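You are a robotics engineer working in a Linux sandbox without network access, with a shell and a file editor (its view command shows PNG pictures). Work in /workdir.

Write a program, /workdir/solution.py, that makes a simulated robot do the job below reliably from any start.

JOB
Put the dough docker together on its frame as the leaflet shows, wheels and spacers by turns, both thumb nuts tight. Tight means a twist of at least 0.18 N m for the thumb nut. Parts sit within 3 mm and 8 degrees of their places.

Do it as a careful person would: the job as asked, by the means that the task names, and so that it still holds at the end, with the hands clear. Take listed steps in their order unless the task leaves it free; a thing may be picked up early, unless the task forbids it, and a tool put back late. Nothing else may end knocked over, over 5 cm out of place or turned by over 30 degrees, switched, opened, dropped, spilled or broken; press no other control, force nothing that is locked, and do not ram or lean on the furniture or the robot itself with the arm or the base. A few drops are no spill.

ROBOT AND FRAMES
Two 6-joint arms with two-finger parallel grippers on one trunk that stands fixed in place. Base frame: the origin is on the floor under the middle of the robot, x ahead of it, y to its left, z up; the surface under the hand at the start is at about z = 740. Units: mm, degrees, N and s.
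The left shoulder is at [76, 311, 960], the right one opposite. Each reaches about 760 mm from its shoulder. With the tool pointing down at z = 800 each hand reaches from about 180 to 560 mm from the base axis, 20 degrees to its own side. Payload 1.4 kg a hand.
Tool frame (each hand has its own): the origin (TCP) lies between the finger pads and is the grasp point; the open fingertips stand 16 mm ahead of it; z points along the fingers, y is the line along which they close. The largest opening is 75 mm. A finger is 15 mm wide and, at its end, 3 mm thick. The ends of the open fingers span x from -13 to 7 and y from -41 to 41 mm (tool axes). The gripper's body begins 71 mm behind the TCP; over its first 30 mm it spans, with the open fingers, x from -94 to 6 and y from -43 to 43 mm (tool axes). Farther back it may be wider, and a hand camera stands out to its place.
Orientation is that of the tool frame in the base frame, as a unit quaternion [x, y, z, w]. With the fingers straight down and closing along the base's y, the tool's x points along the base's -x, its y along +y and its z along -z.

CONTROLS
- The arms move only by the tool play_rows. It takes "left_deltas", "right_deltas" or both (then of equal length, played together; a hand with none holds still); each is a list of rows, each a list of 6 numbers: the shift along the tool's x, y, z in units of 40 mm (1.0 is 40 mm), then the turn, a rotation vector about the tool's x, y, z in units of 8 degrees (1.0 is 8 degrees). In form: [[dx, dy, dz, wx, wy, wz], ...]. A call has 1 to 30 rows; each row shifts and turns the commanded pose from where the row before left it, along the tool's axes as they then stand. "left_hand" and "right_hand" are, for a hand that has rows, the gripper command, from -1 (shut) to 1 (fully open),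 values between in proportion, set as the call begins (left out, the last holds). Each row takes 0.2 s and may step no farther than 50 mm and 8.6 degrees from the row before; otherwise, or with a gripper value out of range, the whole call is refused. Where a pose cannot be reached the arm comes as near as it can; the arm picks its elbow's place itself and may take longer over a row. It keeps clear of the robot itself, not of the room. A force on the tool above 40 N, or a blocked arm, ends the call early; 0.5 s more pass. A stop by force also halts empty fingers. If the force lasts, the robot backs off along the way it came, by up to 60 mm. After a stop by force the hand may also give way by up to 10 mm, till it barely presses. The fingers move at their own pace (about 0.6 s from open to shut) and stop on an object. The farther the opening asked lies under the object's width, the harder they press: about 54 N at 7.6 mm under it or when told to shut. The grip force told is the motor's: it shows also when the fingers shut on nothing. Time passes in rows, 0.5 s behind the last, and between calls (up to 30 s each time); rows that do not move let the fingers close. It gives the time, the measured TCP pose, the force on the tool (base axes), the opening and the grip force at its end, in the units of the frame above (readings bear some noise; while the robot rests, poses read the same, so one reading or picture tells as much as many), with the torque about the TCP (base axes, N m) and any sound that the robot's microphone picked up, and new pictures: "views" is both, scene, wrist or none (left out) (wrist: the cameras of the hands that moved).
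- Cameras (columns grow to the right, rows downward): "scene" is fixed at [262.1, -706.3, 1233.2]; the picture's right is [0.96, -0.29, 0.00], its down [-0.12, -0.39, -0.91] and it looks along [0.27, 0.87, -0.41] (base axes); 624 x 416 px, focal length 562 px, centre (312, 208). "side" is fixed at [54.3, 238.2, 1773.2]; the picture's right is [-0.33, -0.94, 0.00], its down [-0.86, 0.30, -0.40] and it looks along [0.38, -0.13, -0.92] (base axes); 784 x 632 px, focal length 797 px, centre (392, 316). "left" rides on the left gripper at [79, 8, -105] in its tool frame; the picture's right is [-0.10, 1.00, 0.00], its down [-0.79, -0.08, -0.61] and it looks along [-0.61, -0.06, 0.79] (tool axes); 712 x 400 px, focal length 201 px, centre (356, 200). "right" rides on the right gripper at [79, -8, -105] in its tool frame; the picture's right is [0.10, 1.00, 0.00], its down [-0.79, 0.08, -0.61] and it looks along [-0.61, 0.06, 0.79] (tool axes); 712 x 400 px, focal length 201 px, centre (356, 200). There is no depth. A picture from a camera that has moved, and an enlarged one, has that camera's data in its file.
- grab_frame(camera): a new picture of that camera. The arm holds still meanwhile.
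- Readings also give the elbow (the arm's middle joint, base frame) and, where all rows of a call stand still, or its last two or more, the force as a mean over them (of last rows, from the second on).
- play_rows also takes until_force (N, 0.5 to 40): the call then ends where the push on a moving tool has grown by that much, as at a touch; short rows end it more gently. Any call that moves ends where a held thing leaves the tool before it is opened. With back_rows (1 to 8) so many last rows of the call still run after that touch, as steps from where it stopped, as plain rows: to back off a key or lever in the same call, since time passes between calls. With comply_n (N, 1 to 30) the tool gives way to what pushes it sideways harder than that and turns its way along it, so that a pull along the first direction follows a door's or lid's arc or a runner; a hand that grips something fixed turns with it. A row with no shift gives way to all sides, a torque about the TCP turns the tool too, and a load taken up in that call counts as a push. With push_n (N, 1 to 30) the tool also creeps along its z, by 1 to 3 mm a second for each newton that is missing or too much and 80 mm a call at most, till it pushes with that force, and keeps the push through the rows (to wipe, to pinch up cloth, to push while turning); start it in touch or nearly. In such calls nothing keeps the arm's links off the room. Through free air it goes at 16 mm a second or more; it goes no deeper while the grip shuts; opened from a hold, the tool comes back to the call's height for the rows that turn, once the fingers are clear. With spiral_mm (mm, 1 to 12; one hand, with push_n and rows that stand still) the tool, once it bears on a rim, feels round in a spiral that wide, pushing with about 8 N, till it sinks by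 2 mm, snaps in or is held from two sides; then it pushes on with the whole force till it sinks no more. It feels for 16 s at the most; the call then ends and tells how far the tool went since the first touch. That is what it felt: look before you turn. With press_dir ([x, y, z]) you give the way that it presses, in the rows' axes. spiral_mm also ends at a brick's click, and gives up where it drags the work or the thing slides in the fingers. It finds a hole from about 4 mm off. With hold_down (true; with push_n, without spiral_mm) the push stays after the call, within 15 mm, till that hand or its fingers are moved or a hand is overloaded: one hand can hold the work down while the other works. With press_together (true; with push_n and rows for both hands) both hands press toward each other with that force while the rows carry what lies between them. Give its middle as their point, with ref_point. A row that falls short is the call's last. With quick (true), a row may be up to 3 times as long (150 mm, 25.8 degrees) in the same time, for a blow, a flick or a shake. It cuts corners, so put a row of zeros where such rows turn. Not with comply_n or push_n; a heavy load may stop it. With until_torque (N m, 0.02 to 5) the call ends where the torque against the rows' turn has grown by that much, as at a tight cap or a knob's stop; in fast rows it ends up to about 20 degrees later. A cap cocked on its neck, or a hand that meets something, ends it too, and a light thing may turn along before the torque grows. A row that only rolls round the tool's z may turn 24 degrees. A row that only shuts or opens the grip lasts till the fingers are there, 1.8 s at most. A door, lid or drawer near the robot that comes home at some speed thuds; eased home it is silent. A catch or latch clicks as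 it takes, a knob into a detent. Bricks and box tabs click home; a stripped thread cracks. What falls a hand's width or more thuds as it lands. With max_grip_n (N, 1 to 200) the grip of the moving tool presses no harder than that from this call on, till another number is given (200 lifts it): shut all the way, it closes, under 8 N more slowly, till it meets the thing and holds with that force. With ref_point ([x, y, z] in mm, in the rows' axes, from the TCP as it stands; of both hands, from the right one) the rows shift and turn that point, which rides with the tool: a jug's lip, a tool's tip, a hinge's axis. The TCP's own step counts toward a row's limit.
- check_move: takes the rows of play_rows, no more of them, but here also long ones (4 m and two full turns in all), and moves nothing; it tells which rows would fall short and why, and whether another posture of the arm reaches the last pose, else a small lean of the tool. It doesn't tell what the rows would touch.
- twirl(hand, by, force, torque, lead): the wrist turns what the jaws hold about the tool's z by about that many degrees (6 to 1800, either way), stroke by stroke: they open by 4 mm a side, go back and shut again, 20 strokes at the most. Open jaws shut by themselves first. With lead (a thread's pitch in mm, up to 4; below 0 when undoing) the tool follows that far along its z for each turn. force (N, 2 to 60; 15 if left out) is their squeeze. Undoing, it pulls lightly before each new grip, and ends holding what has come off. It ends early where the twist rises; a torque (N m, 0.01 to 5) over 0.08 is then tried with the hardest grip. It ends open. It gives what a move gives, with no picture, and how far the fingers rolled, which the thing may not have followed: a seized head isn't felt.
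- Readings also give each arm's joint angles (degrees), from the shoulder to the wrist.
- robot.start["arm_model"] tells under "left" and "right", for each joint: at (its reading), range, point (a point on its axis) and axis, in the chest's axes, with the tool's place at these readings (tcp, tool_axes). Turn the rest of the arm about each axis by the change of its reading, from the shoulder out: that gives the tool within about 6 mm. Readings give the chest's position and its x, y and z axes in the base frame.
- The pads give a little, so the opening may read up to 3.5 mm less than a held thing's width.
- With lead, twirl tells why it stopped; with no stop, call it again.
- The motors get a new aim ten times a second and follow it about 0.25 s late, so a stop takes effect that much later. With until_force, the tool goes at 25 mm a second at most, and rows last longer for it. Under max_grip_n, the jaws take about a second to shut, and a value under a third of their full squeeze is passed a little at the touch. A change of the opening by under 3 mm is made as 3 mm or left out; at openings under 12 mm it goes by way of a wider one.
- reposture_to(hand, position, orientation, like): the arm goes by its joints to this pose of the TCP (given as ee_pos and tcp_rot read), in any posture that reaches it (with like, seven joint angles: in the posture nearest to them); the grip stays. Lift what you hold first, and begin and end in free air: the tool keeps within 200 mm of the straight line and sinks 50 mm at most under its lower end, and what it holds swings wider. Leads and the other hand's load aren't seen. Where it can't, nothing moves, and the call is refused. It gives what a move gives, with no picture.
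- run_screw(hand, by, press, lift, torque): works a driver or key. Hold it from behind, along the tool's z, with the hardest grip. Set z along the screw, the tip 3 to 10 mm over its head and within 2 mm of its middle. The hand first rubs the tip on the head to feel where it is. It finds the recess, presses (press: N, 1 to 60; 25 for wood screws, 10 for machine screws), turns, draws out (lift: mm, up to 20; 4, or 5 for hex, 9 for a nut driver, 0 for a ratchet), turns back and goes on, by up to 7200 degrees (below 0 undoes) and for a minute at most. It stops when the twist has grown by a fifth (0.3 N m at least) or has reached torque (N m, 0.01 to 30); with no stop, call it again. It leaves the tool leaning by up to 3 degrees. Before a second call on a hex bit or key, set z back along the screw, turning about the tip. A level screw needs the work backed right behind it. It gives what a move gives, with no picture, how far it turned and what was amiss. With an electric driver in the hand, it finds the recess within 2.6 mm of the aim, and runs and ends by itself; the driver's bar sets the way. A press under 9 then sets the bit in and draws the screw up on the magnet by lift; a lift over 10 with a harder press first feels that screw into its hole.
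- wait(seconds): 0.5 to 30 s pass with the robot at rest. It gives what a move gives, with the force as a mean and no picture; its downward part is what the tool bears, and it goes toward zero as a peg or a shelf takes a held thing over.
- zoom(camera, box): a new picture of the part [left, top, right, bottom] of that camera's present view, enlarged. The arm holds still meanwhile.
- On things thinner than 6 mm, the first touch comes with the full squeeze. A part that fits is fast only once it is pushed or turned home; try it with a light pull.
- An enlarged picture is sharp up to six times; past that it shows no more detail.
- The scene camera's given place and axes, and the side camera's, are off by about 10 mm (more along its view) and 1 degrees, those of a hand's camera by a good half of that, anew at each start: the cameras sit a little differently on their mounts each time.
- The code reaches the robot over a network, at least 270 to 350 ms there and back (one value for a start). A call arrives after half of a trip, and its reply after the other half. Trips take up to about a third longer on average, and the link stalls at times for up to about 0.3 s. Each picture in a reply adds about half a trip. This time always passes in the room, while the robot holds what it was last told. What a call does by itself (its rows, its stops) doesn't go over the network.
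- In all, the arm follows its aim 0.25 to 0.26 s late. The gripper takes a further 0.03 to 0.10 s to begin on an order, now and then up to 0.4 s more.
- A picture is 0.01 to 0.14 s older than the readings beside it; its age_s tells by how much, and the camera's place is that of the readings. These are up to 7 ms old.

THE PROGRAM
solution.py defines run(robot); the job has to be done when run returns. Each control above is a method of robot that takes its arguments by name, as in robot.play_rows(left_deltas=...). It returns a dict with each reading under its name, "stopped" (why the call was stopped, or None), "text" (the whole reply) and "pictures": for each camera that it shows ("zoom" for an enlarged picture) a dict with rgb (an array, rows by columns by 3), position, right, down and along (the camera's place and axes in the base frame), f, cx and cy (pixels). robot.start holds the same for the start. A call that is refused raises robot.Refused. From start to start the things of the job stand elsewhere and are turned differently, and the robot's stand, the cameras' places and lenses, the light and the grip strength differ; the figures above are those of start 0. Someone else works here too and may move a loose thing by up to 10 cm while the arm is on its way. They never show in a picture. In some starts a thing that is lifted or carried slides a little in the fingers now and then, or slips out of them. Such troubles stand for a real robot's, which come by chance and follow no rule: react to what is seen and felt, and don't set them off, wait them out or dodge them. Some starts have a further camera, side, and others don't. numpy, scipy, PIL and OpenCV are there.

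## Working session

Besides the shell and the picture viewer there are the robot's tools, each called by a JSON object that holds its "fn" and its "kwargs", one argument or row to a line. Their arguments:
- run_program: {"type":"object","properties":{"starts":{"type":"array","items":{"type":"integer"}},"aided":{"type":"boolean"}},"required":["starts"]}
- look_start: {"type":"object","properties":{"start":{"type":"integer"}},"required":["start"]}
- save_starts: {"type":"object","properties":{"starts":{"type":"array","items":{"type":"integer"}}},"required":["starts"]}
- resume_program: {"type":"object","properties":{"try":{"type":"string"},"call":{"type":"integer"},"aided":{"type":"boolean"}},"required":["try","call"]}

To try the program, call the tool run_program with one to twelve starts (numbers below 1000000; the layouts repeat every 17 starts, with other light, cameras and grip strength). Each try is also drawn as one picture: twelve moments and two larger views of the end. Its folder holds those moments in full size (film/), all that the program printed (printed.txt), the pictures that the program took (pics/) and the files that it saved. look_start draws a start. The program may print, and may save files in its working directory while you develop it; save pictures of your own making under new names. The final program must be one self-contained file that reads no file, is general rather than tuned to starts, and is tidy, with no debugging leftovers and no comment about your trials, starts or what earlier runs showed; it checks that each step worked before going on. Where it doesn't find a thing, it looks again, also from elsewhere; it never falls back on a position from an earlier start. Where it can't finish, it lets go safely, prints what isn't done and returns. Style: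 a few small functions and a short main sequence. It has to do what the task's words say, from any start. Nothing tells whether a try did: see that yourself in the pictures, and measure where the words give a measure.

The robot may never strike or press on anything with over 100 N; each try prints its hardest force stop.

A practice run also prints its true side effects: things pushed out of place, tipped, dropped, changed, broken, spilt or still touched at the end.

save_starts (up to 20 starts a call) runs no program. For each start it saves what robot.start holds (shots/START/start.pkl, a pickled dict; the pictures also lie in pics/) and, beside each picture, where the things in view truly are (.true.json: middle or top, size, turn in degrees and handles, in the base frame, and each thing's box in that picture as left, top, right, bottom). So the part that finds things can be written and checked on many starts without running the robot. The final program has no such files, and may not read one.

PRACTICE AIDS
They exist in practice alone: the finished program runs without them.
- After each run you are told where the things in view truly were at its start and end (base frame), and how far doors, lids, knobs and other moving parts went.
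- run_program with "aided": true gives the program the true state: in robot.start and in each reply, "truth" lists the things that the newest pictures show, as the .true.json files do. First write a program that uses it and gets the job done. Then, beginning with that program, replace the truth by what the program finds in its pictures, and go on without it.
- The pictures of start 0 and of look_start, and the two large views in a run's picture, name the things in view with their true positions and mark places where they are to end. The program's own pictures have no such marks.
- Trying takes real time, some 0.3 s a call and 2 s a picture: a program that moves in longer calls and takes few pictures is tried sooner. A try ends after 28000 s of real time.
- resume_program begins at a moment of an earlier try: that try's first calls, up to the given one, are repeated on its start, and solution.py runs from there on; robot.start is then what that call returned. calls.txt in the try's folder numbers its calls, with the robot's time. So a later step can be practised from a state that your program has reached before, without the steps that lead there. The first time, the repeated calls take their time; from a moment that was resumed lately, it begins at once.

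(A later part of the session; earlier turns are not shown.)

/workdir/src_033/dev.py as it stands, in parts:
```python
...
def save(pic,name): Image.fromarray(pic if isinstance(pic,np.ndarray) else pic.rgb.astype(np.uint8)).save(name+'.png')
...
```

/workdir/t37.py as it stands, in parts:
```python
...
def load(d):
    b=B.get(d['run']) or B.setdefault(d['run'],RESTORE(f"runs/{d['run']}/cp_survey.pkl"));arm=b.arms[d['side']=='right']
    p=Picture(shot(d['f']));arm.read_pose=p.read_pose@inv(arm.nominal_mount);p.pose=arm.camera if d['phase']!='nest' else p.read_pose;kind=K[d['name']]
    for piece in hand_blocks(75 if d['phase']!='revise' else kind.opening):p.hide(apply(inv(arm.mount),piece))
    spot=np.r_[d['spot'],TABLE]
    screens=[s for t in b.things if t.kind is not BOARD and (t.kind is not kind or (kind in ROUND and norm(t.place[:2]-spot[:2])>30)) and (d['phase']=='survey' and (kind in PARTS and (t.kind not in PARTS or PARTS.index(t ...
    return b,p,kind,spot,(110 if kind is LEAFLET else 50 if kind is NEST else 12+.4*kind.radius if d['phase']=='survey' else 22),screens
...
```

```bash
cd /workdir && cat src/i_work.py
```

```text
# ---------------------------------------------------------------- taking a part and setting it down

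class Load:
    """A part between an arm's fingers; making one shuts them on it."""

    def __init__(self, bench, arm, thing, T):
        self.bench, self.arm, self.thing, self.kind, self.origin = bench, arm, thing, thing.kind, arm.goal
        self.shut(T)

    def shut(self, T):
        self.held, self.bench.load, self.thing.loose = inv(self.arm.pose) @ T, self, True
        self.arm.grip(0, 6, max_grip_n=self.kind.squeeze)

    @property
    def pose(self):
        return self.arm.pose @ self.held

    @property
    def gripped(self):
        return -6 < self.arm.opening - self.kind.width < 2.5

    def tool(self, T):
        return T @ inv(self.held)

    def check(self, doubt=4):
        """Sees how the part lies in the fingers."""
        if not self.gripped:
            raise Trouble(f'the {self.kind.name} is not in the fingers')
        seen = measure(self.arm, self.kind, self.pose, doubt, self.bench.screens(self.thing))
        self.held = inv(self.arm.pose) @ seen

    def carry(self, T):
        self.arm.travel(self.tool(T), apply(self.held, self.kind.hull))
        self.check(8)

    def release(self, wider=0):
        self.thing.pose, self.bench.load = self.pose, None
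        self.arm.grip(self.kind.opening + wider)


def approach(bench, way):
    """Brings the hand over a part; returns where it sees the part, or None if the plan no longer suits."""
    arm, thing, planned = way.arm, way.thing, way.thing.pose @ way.spin
    bench.use(arm)
    bench.hold = planned @ way.hold
    arm.travel(arm.raised(bench.hold, 45), opening=thing.kind.opening)
    seen = bench.revise(arm, thing)
    turns = norm(twist(inv(planned) @ seen @ thing.kind.spins)[:, 3:], axis=1)
    spin = thing.kind.spins[np.argmin(turns)]
    cost = hand_costs(bench, arm, thing, (thing.pose @ spin @ way.hold)[None])[0]
    DBG('  approach', (seen - planned)[:3, 3], np.degrees(turns.min()), 'cost', cost)
    return seen @ spin if turns.min() < 12 * DEG and cost < way.cost + 1.5 else None


def take(bench, way, seen):
    arm, thing, kind = way.arm, way.thing, way.thing.kind
    arm.move(shifted(seen @ way.hold, 22 * Z), mm=15)
    arm.move(shifted(seen @ way.hold, 12 * Z), mm=5)
    with suppress(Trouble):     # from this low a neighbour may hide the part
        seen = measure(arm, kind, seen, 5, bench.screens(thing))
    arm.move(seen @ way.hold, mm=3)
    arm.settle(1.5, 2)
    DBG('  at hold', arm.miss)
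    load = Load(bench, arm, thing, seen)
    DBG('  width', arm.opening)
    if not load.gripped:
        raise Trouble(f'the fingers missed the {kind.name}')
    arm.move(arm.raised(arm.goal, 35), mm=12)
    load.check(6)
    return load


def set_down(bench, load, rest):
    arm, rests = load.arm, rest @ load.kind.spins
    costs = hand_costs(bench, arm, load.thing, load.tool(shifted(rests, 4 * Z)))
    if costs.min() == np.inf:
        raise Trouble(f'the {load.kind.name} lies badly in the fingers')
    rest = rests[np.argmin(costs)]
    load.carry(shifted(rest, 25 * Z))
    arm.move(load.tool(shifted(rest, -Z)), mm=5, free=False)
    load.release()
    load.thing.moved = True
    arm.move(arm.raised(arm.goal, 45), mm=12)


def set_aside(bench, thing):
    """Brings a part out into the open, if a hand can get at it."""
    for _ in range(3):
        way = plan(bench, thing, dict(STEPS)[thing.kind], aside=True)
        DBG('plan aside', describe(bench, way), 't', way.arm.robot.t)
        if way.cost < np.inf and (seen := approach(bench, way)) is not None:
            return set_down(bench, take(bench, way, seen), way.rest)


def make_room(bench):
    """While the frame is still bare, sets the handle aside if it lies on a spacer or needs a new hold anyway."""
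    way = choose(bench, HANDLE, dict(STEPS)[HANDLE])
    if way.rest is not None or bench.crowds(way.thing, SPACER, 15):
        set_aside(bench, way.thing)


def uncover(bench, kind):
    """Shifts the handle if it may be in the way of parts of this kind, and takes a closer look at them."""
    for thing in bench.loose(HANDLE) * (kind is not HANDLE):
        if bench.crowds(thing, kind, 70):
            set_aside(bench, thing)
    for thing in bench.loose(kind):
        bench.examine(thing)


def raking(thing, arm, where, tilt, side):
    """The way of a hand, turned on its side, that draws a part towards the robot with its lower fingertip.

    The finger hooks in where this share of the part lies to its right.
    """
    out = unit((thing.place - arm.base) * [1, 1, 0])
    across = thing.hull @ np.cross(Z, out)
    edge = max(thing.hull[abs(across - np.quantile(across, where)) < 6], key=lambda point: point @ (out + 2 * Z))
    hook = pointing(edge + 8 * out - 6 * Z, bearing(out), tilt * DEG) @ pose(rot(side * 90 * DEG * Z))
    return shifted(hook @ pose(p=(1.5, side * (thing.kind.opening / 2 + 3), -13.5)), np.outer([0, -25, -50], out))


def rake(bench, kind):
    """Draws a part of this kind nearer, if a finger can get behind one."""
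    places = (0.5,) if kind in ROUND else (0.15, 0.5, 0.85)
    ways = list(product(bench.loose(kind), bench.arms, places, (50, 55, 60, 64), (-1, 1)))
    costs = [hand_costs(bench, way[1], way[0], raking(*way)).sum() for way in ways]
    DBG('rake', costs)
    if min(costs, default=np.inf) < np.inf:
        thing, arm, *_ = way = ways[np.argmin(costs)]
        bench.use(arm)
        arm.travel(arm.raised(raking(*way)[0], 35), opening=kind.opening)
        thing.pose = bench.revise(arm, thing)
        start, _, end = raking(*way)
        arm.move(shifted(start, 14 * Z), mm=6)
        arm.move(start, end, mm=4, free=False)
        DBG('  raked', arm.miss, arm.reply[arm.side + '_ft_force'])
        arm.move(shifted(end, 35 * Z), mm=10)
        thing.pose = shifted(thing.pose, 0.8 * (end - start)[:3, 3])
        bench.revise(arm, thing)


def choose(bench, kind, seat):
    """The plan for the handiest part of a kind; while there is none, it tries one remedy after another."""
    for remedy in (uncover, rake, rake, None):
        if not bench.loose(kind):
            bench.survey([kind])
        plans = [plan(bench, thing, seat) for thing in bench.loose(kind)]
        if any(way.cost < np.inf for way in plans):
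            return min(plans, key=lambda way: way.cost)
        if remedy:
            remedy(bench, kind)
    bench.forget(*bench.loose(kind))
    raise Trouble(f'no {kind.name} was found where a hand can take it')


def fetch(bench, kind, seat):
    """Gets a part into a hand in such a way that it can be put on the frame."""
    for _ in range(8):
        way = choose(bench, kind, seat)
        DBG('plan', describe(bench, way), 't', way.arm.robot.t)
        if (seen := approach(bench, way)) is not None:
            load = take(bench, way, seen)
            if way.rest is None:
                return load
            set_down(bench, load, way.rest)
    raise Trouble(f'no good hold was had on a {kind.name}')


# ---------------------------------------------------------------- putting a part on the frame

SHOULDERS = (13, 19)        # depths at which a stud widens; the second is the post's alone
AIMS = (0, 0, 1.2, -1.2, 0, 2.4, -2.4, 0.6, -0.6, 1.8, -1.8, 3.4, -3.4)     # beyond the stud, try by try


class Station:
    """An arm at a part's seat. Depths are those of the part's mouth below the stud's tip."""

    def __init__(self, bench, arm, thing, seat):
        self.bench, self.arm, self.thing, self.kind, self.seat = bench, arm, thing, thing.kind, seat
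        self.frame = bench.nest         # where this arm sees it
        self.tip = np.r_[seat[:2, 3], STUD_TOP]
        self.full = STUD_TOP - seat[2, 3] - thing.kind.mouth

    def pose(self, depth):
        return self.frame @ shifted(self.seat, (self.full - depth) * Z)

    def landmarks(self, eye):
        """The outline of the frame and of the round parts last put on it, as far as the eye sees them."""
        bench = self.bench
        parts = {thing: inv(bench.nest) @ thing.pose for thing in bench.things
                 if thing.kind in PARTS and not thing.loose}
        marks = sorted((thing for thing in parts if thing.kind in ROUND and thing is not self.thing),
                       key=lambda thing: thing.place[2])[-2:]
        if bench.load:
            parts[self.thing] = inv(self.frame) @ bench.load.pose

        def screens(but=None):
            return [solid.placed(T) for thing, T in parts.items() if thing is not but for solid in thing.kind.solids]

        rows = [clear_of(screens(), frame_outline(eye), eye, (-150, 0))]
        for mark in marks:
            outline = moved(toneless(mark.kind.outline(at(inv(parts[mark]), eye))), parts[mark])
            rows.append(clear_of(screens(mark) + NEST.solids[2:], outline[::2], eye, (-150, 0)))
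        return np.vstack(rows)

    def sight(self, whole=False):
        """Finds the frame, or only its upper part, as the camera now sees it; tells whether it did."""
        height, half = (50, (45, 75, 65)) if whole else (90, (10, 35, 25))
        doubts, turn = ((15, 11, 7, 4), 0.015) if whole else ((3,), 0.003)
        picture = self.arm.look(corners(shifted(self.frame, height * Z), half))
        T = inv(picture.pose) @ self.frame
        outline = self.landmarks(inv(T)[:3, 3])
        outline = outline[picture.shows(picture.project(apply(T, outline[:, :3])))]
        seen, share = max((match(picture, lambda eye: outline, self.frame, doubt, turn, strict=True)
                           for doubt in doubts), key=lambda result: result[1])
        SHOW(picture, seen, lambda eye: outline, 'tips')
        if share > 0.55:
            self.frame = seen
        DBG('  sight', share, at(inv(self.bench.nest) @ seen, self.tip) - self.tip, np.degrees(twist(inv(self.bench.nest) @ seen)[3:]), *(('error', self.error) if self.bench.load else ()), 'miss', self.arm.miss, TRUE_ERROR(self))
        return share > 0.55

    def arrive(self):
        if not self.sight(whole=True):
            raise Trouble('the frame is not to be seen in its nest')
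        self.sight()

    def find(self, depth, doubt=4, within=3):
        """How deep the part sits, once it has been let go at about this depth."""
        self.sight()
        turn = rot(bearing(self.thing.pose[:3, 0]) * Z) if self.kind in ROUND else (self.bench.nest @ self.seat)[:3, :3]
        guess = self.frame @ inv(self.bench.nest) @ pose(turn)
        guess[:3, 3] = self.pose(depth)[:3, 3]
        seen = measure(self.arm, self.kind, guess, doubt, self.bench.screens(self.thing), self.kind.play)
        seen = inv(self.frame) @ seen
        aside, found = (seen - self.seat)[:3, 3] * [1, 1, 0], self.full - (seen - self.seat)[2, 3]
        DBG('  found', aside, found, 'for', depth, np.degrees(np.arccos(abs(seen[2, 2]))))
        if norm(aside) > 6 or abs(found - depth) > within or abs(seen[2, 2]) < np.cos(7 * DEG):
            raise Trouble(f'the {self.kind.name} does not sit on its stud')
        self.thing.pose, self.frame = self.bench.nest @ shifted(seen, -aside), self.frame @ pose(p=aside)
        return found

    def sits(self, depth, within=3):
        with suppress(Trouble):
            return self.find(depth, 6, within) > 0
        return False

    def confirm(self, depth):
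        """Looks for the part at this depth from where the hand is, then from either side."""
        if self.sits(depth):
            return True
        for view in SIDE_VIEWS:
            self.arm.travel(facing(self.arm, self.bench.nest, view), opening=75)
            if self.sight(whole=True) and self.sits(depth, 5):
                return True
        return False


class Descent(Station):
    """The way of a held part down its stud."""

    def __init__(self, bench, load, seat):
        super().__init__(bench, load.arm, load.thing, seat)
        self.load, self.bias, arm = load, np.zeros(3), load.arm
        seats = seat_options(bench, load.kind, seat, 6)[0]
        gaps = np.arange(1, max(2, self.full - 30), 8)
        tools = load.tool(shifted(seats, gaps[:, None, None] * Z))
        costs = hand_costs(bench, arm, load.thing, tools) + gaps[:, None] / 12
        costs += np.where(arm.room(load.tool(shifted(seats, (self.full + 12) * Z))) > DEG, 0, np.inf)
        if load.kind in ROUND:
            costs += np.square(wrap(bearing(-tools[..., :3, 0]) - arm.azimuth(seats[0, :3, 3])) / (50 * DEG))
        if costs.min() == np.inf:
            raise Trouble(f'the {load.kind.name} lies badly in the fingers')
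        g, s = np.unravel_index(np.argmin(costs), costs.shape)
        self.seat, self.last = inv(bench.nest) @ seats[s], self.full - gaps[g]
        self.goal = THREAD if load.kind is NUT else self.full
        DBG('  descent cost', costs.min(), 'gap', gaps[g], 'heading', np.degrees(bearing(-tools[g, s, :3, 0])))

    @property
    def error(self):
        """From the stud's tip to the part's mouth, in the frame's axes."""
        return at(inv(self.frame) @ shifted(self.load.pose, -self.bias), self.kind.mouth * self.seat[2, :3]) - self.tip

    @property
    def depth(self):
        return -self.error[2]

    def go(self, depth, aside=np.zeros(3), **options):
        self.arm.move(self.load.tool(shifted(self.pose(depth), self.bias + aside)), **options)

    def push(self, depth, aside=np.zeros(3)):
        """Goes on down from where the part truly is."""
        self.arm.move(shifted(self.arm.goal, aside - min(depth - self.depth, 12) * Z), mm=1.5, free=False)

    def look(self):
        self.load.check()
        return self.sight()

    def glance(self):
        """On the stud a part may be too much hidden to be measured."""
        with suppress(Trouble):
            self.look()

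    def peck(self):
        """Tries the part on the stud's tip; tells whether it went on."""
        self.push(5.5, -self.error * [0.5, 0.5, 0])
        if abs(self.depth) > 1 and self.depth < 3.5:
            self.push(5)
        DBG('  peck', self.error)
        if self.depth > 1.5 and (self.depth < 4.5 or self.kind is NUT):
            self.glance()
        return self.depth > 2

    def enter(self):
        """Lines the part up over the stud until it goes on; as the camera judges distance worst, the aim varies."""
        self.load.carry(self.pose(-16))
        self.arrive()
        away, misses = unit((self.load.pose - self.arm.camera)[:3, 3] * [1, 1, 0]), 0
        for _ in range(30):
            if self.arm.slack(self.load.tool(self.pose(-4))) < -2:
                raise Trouble(f'the {self.arm.side} arm cannot bring the {self.kind.name} over its stud')
            self.go(-12, mm=5, free=False)
            self.go(-4, mm=3)
            if self.look() and norm(self.error[:2]) < 1.2:
                if self.peck():
                    return
                misses += 1
                self.bias = away * AIMS[misses % len(AIMS)]
        raise Trouble(f'the {self.kind.name} would not go on its stud')

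    def ease(self, shoulder, tries):
        """Feels its way over a shoulder of the stud; tells whether it got past."""
        for k in range(tries):
            aside = 0.3 * np.sqrt(k % 12) * rot(2.4 * k * Z) @ X
            if k:
                self.go(shoulder - 6, aside, mm=4, free=False)
                if k % 6 == 1:
                    self.glance()
            if self.depth < shoulder - 4:
                self.go(shoulder - 2, aside, mm=2, free=False)
            DBG('  before', self.error)
            self.push(shoulder + 4.5)
            DBG('  lower', shoulder, k, self.error, self.arm.reply[self.arm.side + '_ft_force'])
            if self.depth > shoulder + 1.5:
                return True
        return False

    def lower(self):
        """Lets the part down as far as the hand can go; a handle that binds is left to slide between open fingers."""
        for shoulder in SHOULDERS[:1 + (self.kind is HANDLE)]:
            if self.depth < shoulder + 1.5 and not self.ease(shoulder, 4 if self.kind in ROUND else 20):
                return
        for depth in np.linspace(self.depth, self.last, int(2 + abs(self.last - self.depth) / 15))[1:]:
            self.go(depth, mm=4, free=False)
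            DBG('  down', depth, self.error, self.arm.reply[self.arm.side + '_ft_force'])
            if self.depth < depth - 6:
                self.go(self.depth, mm=4, free=False)
                if self.kind is not HANDLE or not self.load.gripped:
                    return
                self.arm.grip(self.kind.opening)
                self.go(depth, mm=4, free=False)

    def release(self):
        self.load.release(16 * (self.kind is HANDLE))
        self.thing.pose, self.thing.loose = self.bench.nest @ inv(self.frame) @ self.thing.pose, False

    def let_go(self):
        """Lowers and releases the part, anew if it stays caught on the way; tells whether it is seen at its goal."""
        for _ in range(4):
            if self.kind is not NUT:
                with suppress(Trouble):
                    self.lower()
            held = self.depth
            if self.kind is HANDLE and self.load.gripped and held < SHOULDERS[-1]:
                break
            self.release()
            if self.sits(self.goal):
                return True
            if self.kind is NUT or not self.sits(held, 6):
                return False
            DBG('  CAUGHT', held)
            self.load.shut(self.frame @ inv(self.bench.nest) @ self.thing.pose)
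        raise Trouble(f'the {self.kind.name} stays caught on its stud')

    def leave(self):
        """One finger is under the handle's grip, so there the hand draws back instead of rising."""
        self.arm.move(shifted(self.arm.goal, -48 * self.arm.goal[:3, 2] if self.kind is HANDLE else 30 * Z), mm=10)


def put_on(bench, kind, seat):
    """Puts a part of this kind in its seat, or a nut on its thread, and returns it."""
    descent = Descent(bench, fetch(bench, kind, seat), seat)
    try:
        descent.enter()
        seated = descent.let_go()
    except Trouble:
        if descent.load.gripped:
            raise
        descent.release()
        seated = False      # it has slipped out, though perhaps onto its stud
    descent.leave()
    if not seated and not descent.confirm(descent.goal):
        bench.forget(descent.thing)
        raise Trouble(f'the {kind.name} is not to be seen in its place')
    DBG('SEATED', kind.name, 't', descent.arm.robot.t)
    return descent.thing


def recover(bench):
    """Puts back what the hand holds, forgets where a lost part was, and lifts the hand."""
    arm, load = bench.busy, bench.load
    if load and load.gripped:
        with suppress(Trouble):
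            arm.travel(shifted(load.origin, 2 * Z), apply(load.held, load.kind.hull))
    if load:
        if not load.gripped:
            bench.forget(load.thing)
        load.release()
    elif arm.opening < NUT.opening:
        arm.grip(NUT.opening)
    arm.move(arm.raised(arm.goal, min(45, CROSSING + 30 - arm.goal[2, 3])), mm=12)


def persist(bench, step, *arguments):
    """Tries a step until it works, within reason."""
    bench.failed = []
    for tries_left in reversed(range(8)):
        try:
            return step(bench, *arguments)
        except Trouble as trouble:
            DBG('TROUBLE', trouble)
            bench.failed.append(bench.hold)
            with suppress(Trouble):
                recover(bench)
            if not tries_left:
                raise
```

```bash
cd /workdir && cat src/h_plan.py; ls runs/034_start84/pics | tail -90 | tr '\n' ' '; ls runs/034_start84/film; sed -n 470,600p runs/034_start84/calls.txt | tr '\n' ';'
```

```text
# ---------------------------------------------------------------- choosing an arm and a hold

DETOUR = 2.5        # what it costs to set a part down on the way and take it anew


@dataclass
class Plan:
    cost: float
    thing: Thing
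    arm: Arm
    spin: np.ndarray
    hold: np.ndarray
    rest: np.ndarray        # where the part is set down on the way, or None


def hand_costs(bench, arm, thing, tools, rise=20):
    """How awkward each of these poses of the tool is, and this far above it; infinite where it can't be had."""
    room = np.minimum(arm.room(tools), arm.room(shifted(tools, rise * Z)) + 1.5 * DEG)
    fits = (room > 2 * DEG) & (at(tools, arm.wrist)[..., 1] * np.sign(arm.base[1]) > -140)
    points, margins = hand_points(thing.kind.opening)
    costs = np.full(room.shape, np.inf)
    for index in np.array_split(np.argwhere(fits), 1 + fits.sum() // 40):
        index = tuple(index.T)
        clouds = apply(tools[index], points)
        near = [solid for solid in bench.solids(thing) if (solid.distance(tools[index][:, :3, 3]) < 260).any()]
        gap = np.minimum(clearance(near, clouds, margins), (clouds[..., 2] - TABLE - margins).min(-1))
        costs[index] = np.where(gap > 0, 8 * DEG / room[index] + 4 / (gap + 0.5), np.inf)
    return costs


def strain(arm, tools):
    """A cost for poses that leave the arm little reach to spare for lining a part up."""
    return np.square(np.maximum(0, 22 - arm.slack(tools))) / 30


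def hold_costs(bench, thing, poses):
    """For each arm, pose of the thing on the table, spin and hold."""
    tools = (poses[:, None] @ thing.kind.spins)[:, :, None] @ thing.kind.holds
    return np.array([hand_costs(bench, arm, thing, tools) for arm in bench.arms]) + thing.kind.fees


def seat_options(bench, kind, seat, step=12):
    """The part's seat in all the turns that will do, and how far the studs' tips lie above its mouth there."""
    turns = spins(360 // step) if kind in ROUND else kind.spins
    return bench.nest @ seat @ turns, STUD_TOP - seat[2, 3] - kind.mouth


def seat_costs(bench, thing, seat):
    """For each arm and hold. The camera has to see the part's mouth over the stud."""
    kind = thing.kind
    seats, depth = seat_options(bench, kind, seat, 24)
    gap = max(3, depth - 50) if kind in ROUND else 3
    tools = shifted(seats, gap * Z)[:, None] @ kind.holds
    costs = np.array([2 * hand_costs(bench, arm, thing, tools, depth - gap + 10) + strain(arm, tools)
                      for arm in bench.arms]).min(1)
    if kind is HANDLE:
        return np.where((kind.holds[:, 0, 0] < -0.9) & (abs(kind.holds[:, 2, 1]) > 0.9), costs, np.inf)
    tilt = np.arcsin(-kind.holds[:, 2, 0]) / DEG
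    return costs + np.square((tilt - 36) / 15)


def open_spots(bench, thing, count=4):
    """Places on the table, well apart, with the most room round them."""
    grid = np.array([(x, y, TABLE) for x in range(300, 471, 20) for y in bench.nest[1, 3] + np.arange(-200, 421, 20)])
    room, spots = np.minimum(clearance(bench.solids(thing), grid[:, None] + 6 * Z), 110), []
    room -= abs(grid[:, 0] - 380) / 10 + abs(grid[:, 1]) / 20
    for _ in range(count):
        spots.append(grid[np.argmax(room)])
        room[norm(grid - spots[-1], axis=1) < 100] = -np.inf
    return np.array(spots)


def detours(bench, thing, seating):
    """For each arm and hold: what it costs to get on by way of the table, and where to set the part down."""
    kind = thing.kind
    rests = (pose(p=open_spots(bench, thing))[:, None] @ kind.rests).reshape(-1, 4, 4)
    room = clearance(bench.solids(thing), apply(rests, kind.hull))
    rests, room = rests[room > 8], room[room > 8]
    lies = np.array([pose(p=[*T[:2, 3], TABLE - kind.mouth]) if 0.7 < T[2, 2] < 0.99 else T for T in rests])
    put = hold_costs(bench, thing, shifted(rests, 2 * Z)).min(2)
    take, onward = hold_costs(bench, thing, lies).min(2), seating
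    for _ in range(2):
        ways = put + ((take + onward[:, None]).min((0, 2)) + DETOUR + 12 / room + (lies != rests).any((1, 2)))[:, None]
        onward = np.minimum(seating, ways.min(1))
    return ways.min(1), rests[ways.argmin(1)]


def taking_costs(bench, thing):
    """For each arm, spin and hold. Holds cost more where the part is hidden, or where the like has just failed."""
    costs = hold_costs(bench, thing, thing.pose[None])[:, 0]
    tools = thing.pose @ thing.kind.spins[:, None] @ thing.kind.holds
    for tool in bench.failed:
        costs += 3 * (norm(twist(inv(tool) @ tools) / np.repeat([25, 20 * DEG], 3), axis=-1) < 1)
    rays = np.linspace(at(tools, PAD) - 4 * Z, at(tools, bench.arms[0].mount[:3, 3]) + 12 * Z, 20, axis=-2)
    covered = clearance(bench.solids(thing), thing.hull + 9 * Z) < -2
    return costs + 3 * (clearance(bench.screens(thing), rays) < 0) + (np.inf if covered else 0)


def plan(bench, thing, seat, aside=False):
    """The best way to take a part, to its seat or, with aside or if that is better, to a rest on the table."""
    kind, taking = thing.kind, taking_costs(bench, thing)
    seating = seat_costs(bench, thing, seat)
    onward, rests = seating + (np.inf if aside else 0), None
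    if np.isfinite(taking.min()) and (taking + onward[:, None]).min() > taking.min() + seating.min() + DETOUR + 2:
        by_table, rests = detours(bench, thing, seating)
        direct, onward = onward <= by_table, np.minimum(onward, by_table)
    costs = taking + onward[:, None]
    a, s, h = np.unravel_index(np.argmin(costs), costs.shape)
    rest = None if rests is None or direct[a, h] else rests[a, h]
    return Plan(costs[a, s, h], thing, bench.arms[a], kind.spins[s], kind.holds[h], rest)


496_zoom.json 496_zoom.png 501_zoom.json 501_zoom.png 502_zoom.json 502_zoom.png 505_zoom.json 505_zoom.png 509_zoom.json 509_zoom.png 510_zoom.json 510_zoom.png 511_zoom.json 511_zoom.png 515_zoom.json 515_zoom.png 516_zoom.json 516_zoom.png 517_zoom.json 517_zoom.png 519_zoom.json 519_zoom.png 520_zoom.json 520_zoom.png 521_zoom.json 521_zoom.png 523_zoom.json 523_zoom.png 524_zoom.json 524_zoom.png 525_zoom.json 525_zoom.png 530_zoom.json 530_zoom.png 531_zoom.json 531_zoom.png 532_zoom.json 532_zoom.png 534_zoom.json 534_zoom.png 535_zoom.json 535_zoom.png 538_zoom.json 538_zoom.png 539_zoom.json 539_zoom.png 541_zoom.json 541_zoom.png 542_zoom.json 542_zoom.png 545_zoom.json 545_zoom.png 546_zoom.json 546_zoom.png 548_zoom.json 548_zoom.png 549_zoom.json 549_zoom.png 552_zoom.json 552_zoom.png 553_zoom.json 553_zoom.png 556_zoom.json 556_zoom.png 557_zoom.json 557_zoom.png 560_zoom.json 560_zoom.png 561_zoom.json 561_zoom.png 563_zoom.json 563_zoom.png 564_zoom.json 564_zoom.png 567_zoom.json 567_zoom.png 568_zoom.json 568_zoom.png 570_zoom.json 570_zoom.png 571_zoom.json 571_zoom.png 574_zoom.json 574_zoom.png 575_zoom.json 575_zoom.png 577_zoom.json 577_zoom.png 578_zoom.json 578_zoom.png 00_0s.png
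01_25s.png
02_56s.png
03_80s.png
04_152s.png
05_194s.png
06_258s.png
07_323s.png
08_399s.png
09_495s.png
10_647s.png
11_800s.png
470 700.7 s play_rows;471 701.0 s zoom;472 701.4 s zoom;473 701.9 s zoom;474 708.1 s play_rows;475 708.4 s zoom;476 709.1 s zoom;477 709.6 s zoom;478 716.4 s play_rows;479 716.7 s zoom;480 717.3 s zoom;481 717.9 s zoom;482 723.0 s play_rows;483 726.8 s play_rows;484 729.5 s play_rows;485 729.8 s zoom;486 730.3 s zoom;487 731.6 s zoom;488 734.9 s play_rows;489 735.2 s zoom;490 735.8 s zoom;491 738.1 s play_rows;492 740.3 s play_rows;493 740.7 s zoom;494 741.2 s zoom;495 744.7 s play_rows;496 745.2 s zoom;497 745.7 s zoom;498 748.1 s play_rows;499 750.4 s play_rows;500 750.7 s zoom;501 751.2 s zoom;502 754.4 s play_rows;503 754.8 s zoom;504 755.3 s zoom;505 757.7 s play_rows;506 760.0 s play_rows;507 760.3 s zoom;508 760.7 s zoom;509 764.1 s play_rows;510 764.4 s zoom;511 765.0 s zoom;512 767.4 s play_rows;513 769.6 s play_rows;514 770.0 s zoom;515 770.5 s zoom;516 773.8 s play_rows;517 774.1 s zoom;518 774.7 s zoom;519 777.1 s play_rows;520 779.3 s play_rows;521 779.6 s zoom;522 780.1 s zoom;523 783.5 s play_rows;524 783.8 s zoom;525 784.3 s zoom;526 786.8 s play_rows;527 789.0 s play_rows;528 789.4 s zoom;529 789.9 s zoom;530 793.2 s play_rows;531 793.5 s zoom;532 794.1 s zoom;533 796.4 s play_rows;534 798.7 s play_rows;535 799.7 s play_rows;
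```

```bash
cd /workdir && ls runs/034_start84/pics/*.png | wc -l; ls runs/034_start84/pics | grep png | tr '\n' ' ' | cut -c1-4000; cat mont.py; grep -n zoom runs/034_start84/calls.txt | wc -l
```

```text
237
000_left.png 000_right.png 000_scene.png 000_side.png 005_zoom.png 006_zoom.png 007_zoom.png 010_zoom.png 011_zoom.png 013_zoom.png 016_zoom.png 018_zoom.png 021_zoom.png 023_zoom.png 025_zoom.png 027_zoom.png 031_zoom.png 032_zoom.png 033_zoom.png 035_zoom.png 038_zoom.png 040_zoom.png 043_zoom.png 045_zoom.png 046_zoom.png 048_zoom.png 053_zoom.png 054_zoom.png 055_zoom.png 056_zoom.png 057_zoom.png 058_zoom.png 059_zoom.png 060_zoom.png 061_zoom.png 063_zoom.png 064_zoom.png 065_zoom.png 066_zoom.png 068_zoom.png 070_zoom.png 071_zoom.png 072_zoom.png 076_zoom.png 077_zoom.png 078_zoom.png 081_zoom.png 088_zoom.png 091_zoom.png 092_zoom.png 098_zoom.png 101_zoom.png 108_zoom.png 110_zoom.png 111_zoom.png 113_zoom.png 116_zoom.png 117_zoom.png 118_zoom.png 124_zoom.png 125_zoom.png 126_zoom.png 142_zoom.png 143_zoom.png 147_zoom.png 150_zoom.png 156_zoom.png 159_zoom.png 160_zoom.png 161_zoom.png 162_zoom.png 165_zoom.png 166_zoom.png 172_zoom.png 173_zoom.png 185_zoom.png 186_zoom.png 191_zoom.png 194_zoom.png 201_zoom.png 203_zoom.png 204_zoom.png 205_zoom.png 208_zoom.png 209_zoom.png 212_zoom.png 213_zoom.png 218_zoom.png 219_zoom.png 220_zoom.png 229_zoom.png 230_zoom.png 234_zoom.png 238_zoom.png 244_zoom.png 245_zoom.png 247_zoom.png 248_zoom.png 249_zoom.png 250_zoom.png 254_zoom.png 255_zoom.png 258_zoom.png 259_zoom.png 264_zoom.png 265_zoom.png 275_zoom.png 276_zoom.png 280_zoom.png 284_zoom.png 290_zoom.png 292_zoom.png 293_zoom.png 294_zoom.png 295_zoom.png 298_zoom.png 299_zoom.png 303_zoom.png 304_zoom.png 307_zoom.png 308_zoom.png 309_zoom.png 311_zoom.png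 312_zoom.png 316_zoom.png 317_zoom.png 326_zoom.png 327_zoom.png 331_zoom.png 334_zoom.png 339_zoom.png 341_zoom.png 342_zoom.png 343_zoom.png 346_zoom.png 347_zoom.png 350_zoom.png 351_zoom.png 354_zoom.png 355_zoom.png 358_zoom.png 359_zoom.png 366_zoom.png 367_zoom.png 372_zoom.png 373_zoom.png 377_zoom.png 381_zoom.png 387_zoom.png 389_zoom.png 390_zoom.png 391_zoom.png 394_zoom.png 395_zoom.png 398_zoom.png 399_zoom.png 403_zoom.png 404_zoom.png 408_zoom.png 409_zoom.png 414_zoom.png 415_zoom.png 420_zoom.png 421_zoom.png 422_zoom.png 427_zoom.png 430_zoom.png 434_zoom.png 439_zoom.png 442_zoom.png 443_zoom.png 450_zoom.png 452_zoom.png 453_zoom.png 454_zoom.png 455_zoom.png 458_zoom.png 459_zoom.png 460_zoom.png 463_zoom.png 464_zoom.png 465_zoom.png 468_zoom.png 469_zoom.png 470_zoom.png 474_zoom.png 475_zoom.png 476_zoom.png 482_zoom.png 483_zoom.png 494_zoom.png 495_zoom.png 496_zoom.png 501_zoom.png 502_zoom.png 505_zoom.png 509_zoom.png 510_zoom.png 511_zoom.png 515_zoom.png 516_zoom.png 517_zoom.png 519_zoom.png 520_zoom.png 521_zoom.png 523_zoom.png 524_zoom.png 525_zoom.png 530_zoom.png 531_zoom.png 532_zoom.png 534_zoom.png 535_zoom.png 538_zoom.png 539_zoom.png 541_zoom.png 542_zoom.png 545_zoom.png 546_zoom.png 548_zoom.png 549_zoom.png 552_zoom.png 553_zoom.png 556_zoom.png 557_zoom.png 560_zoom.png 561_zoom.png 563_zoom.png 564_zoom.png 567_zoom.png 568_zoom.png 570_zoom.png 571_zoom.png 574_zoom.png 575_zoom.png 577_zoom.png 578_zoom.png 
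import sys
from PIL import Image
def mont(files,out,cols=2,w=None):
    ims=[Image.open(f).convert('RGB') for f in files]
    if w: ims=[i.resize((w,int(i.size[1]*w/i.size[0]))) for i in ims]
    W=max(i.size[0] for i in ims);H=max(i.size[1] for i in ims)
    rows=(len(ims)+cols-1)//cols
    M=Image.new('RGB',(W*cols,H*rows))
    for k,i in enumerate(ims): M.paste(i,((k%cols)*W,(k//cols)*H))
    M.save(out)
if __name__=='__main__':
    mont(sys.argv[4:],sys.argv[1],int(sys.argv[2]),int(sys.argv[3]) or None)
233
```

```bash
cd /workdir && python3 - <<'E'
import glob,json,re
calls=[l.split() for l in open('runs/034_start84/calls.txt') if 'zoom' in l]
pics=sorted(glob.glob('runs/034_start84/pics/*_zoom.png'))
from PIL import Image, ImageDraw
sel=[]
for c,p in zip(calls,pics):
    if 330<=int(c[0])<=482:
        j=json.load(open(p[:-4]+'.json'))
        print(c[0],c[1],p[-12:],[round(x) for x in j.get('position',[0,0,0])])
        sel.append((c,p))
def mont(sel,out,cols=5,w=380):
    H=300
    M=Image.new('RGB',(w*cols,H*((len(sel)+cols-1)//cols)))
    for k,(c,p) in enumerate(sel):
        i=Image.open(p).convert('RGB'); i.thumbnail((w,H))
        ImageDraw.Draw(i).text((3,3),f'{c[0]} {c[1]}s',fill=(255,0,0))
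        M.paste(i,((k%cols)*w,(k//cols)*H))
    M.save(out)
mont([s for s in sel if 385<=int(s[0][0])<=436],'/tmp/a.png')
mont([s for s in sel if 436<int(s[0][0])],'/tmp/b.png')
E
```

```text
334 507.4 372_zoom.png [410, 49, 878]
335 508.0 373_zoom.png [410, 49, 878]
339 520.0 377_zoom.png [493, -152, 837]
342 523.2 381_zoom.png [497, -165, 811]
348 531.7 387_zoom.png [496, -166, 829]
350 536.7 389_zoom.png [387, -80, 936]
351 537.3 390_zoom.png [387, -80, 936]
352 538.2 391_zoom.png [387, -80, 936]
355 541.2 394_zoom.png [387, -81, 926]
356 545.4 395_zoom.png [387, -81, 926]
359 548.6 398_zoom.png [388, -82, 925]
360 549.2 399_zoom.png [388, -82, 925]
363 552.4 403_zoom.png [387, -82, 925]
364 553.0 404_zoom.png [387, -82, 925]
368 559.0 408_zoom.png [386, -82, 927]
369 559.6 409_zoom.png [386, -82, 927]
374 567.5 414_zoom.png [385, -81, 912]
375 568.1 415_zoom.png [385, -81, 912]
380 574.8 420_zoom.png [385, -81, 888]
381 575.3 421_zoom.png [385, -81, 888]
382 575.8 422_zoom.png [385, -81, 888]
386 586.9 427_zoom.png [208, 21, 882]
389 590.0 430_zoom.png [214, 16, 852]
393 596.3 434_zoom.png [210, 18, 873]
398 602.7 439_zoom.png [211, 23, 887]
401 605.7 442_zoom.png [212, 16, 851]
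402 606.2 443_zoom.png [212, 16, 851]
408 614.5 450_zoom.png [212, 17, 875]
410 621.8 452_zoom.png [419, -45, 958]
411 622.2 453_zoom.png [419, -45, 958]
412 622.9 454_zoom.png [419, -45, 958]
413 623.6 455_zoom.png [419, -45, 958]
416 626.6 458_zoom.png [415, -47, 953]
417 627.0 459_zoom.png [415, -47, 953]
418 627.6 460_zoom.png [415, -47, 953]
421 630.8 463_zoom.png [415, -48, 952]
422 631.3 464_zoom.png [415, -48, 952]
423 631.9 465_zoom.png [415, -48, 952]
426 635.1 468_zoom.png [414, -46, 947]
427 635.6 469_zoom.png [414, -46, 947]
428 636.2 470_zoom.png [414, -46, 947]
432 641.4 474_zoom.png [415, -44, 952]
433 641.8 475_zoom.png [415, -44, 952]
434 642.5 476_zoom.png [415, -44, 952]
439 650.2 482_zoom.png [417, -45, 938]
440 650.8 483_zoom.png [417, -45, 938]
451 667.7 494_zoom.png [415, -48, 841]
452 668.2 495_zoom.png [415, -48, 841]
453 668.7 496_zoom.png [415, -48, 841]
457 684.4 501_zoom.png [400, 95, 824]
458 685.0 502_zoom.png [400, 95, 824]
461 688.1 505_zoom.png [404, 93, 797]
465 694.1 509_zoom.png [402, 90, 814]
466 694.5 510_zoom.png [404, 90, 815]
467 695.0 511_zoom.png [404, 90, 815]
471 701.0 515_zoom.png [408, 98, 933]
472 701.4 516_zoom.png [408, 98, 933]
473 701.9 517_zoom.png [408, 98, 933]
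475 708.4 519_zoom.png [288, -64, 952]
476 709.1 520_zoom.png [288, -64, 952]
477 709.6 521_zoom.png [288, -64, 952]
479 716.7 523_zoom.png [393, -246, 951]
480 717.3 524_zoom.png [393, -246, 951]
481 717.9 525_zoom.png [393, -246, 951]
```

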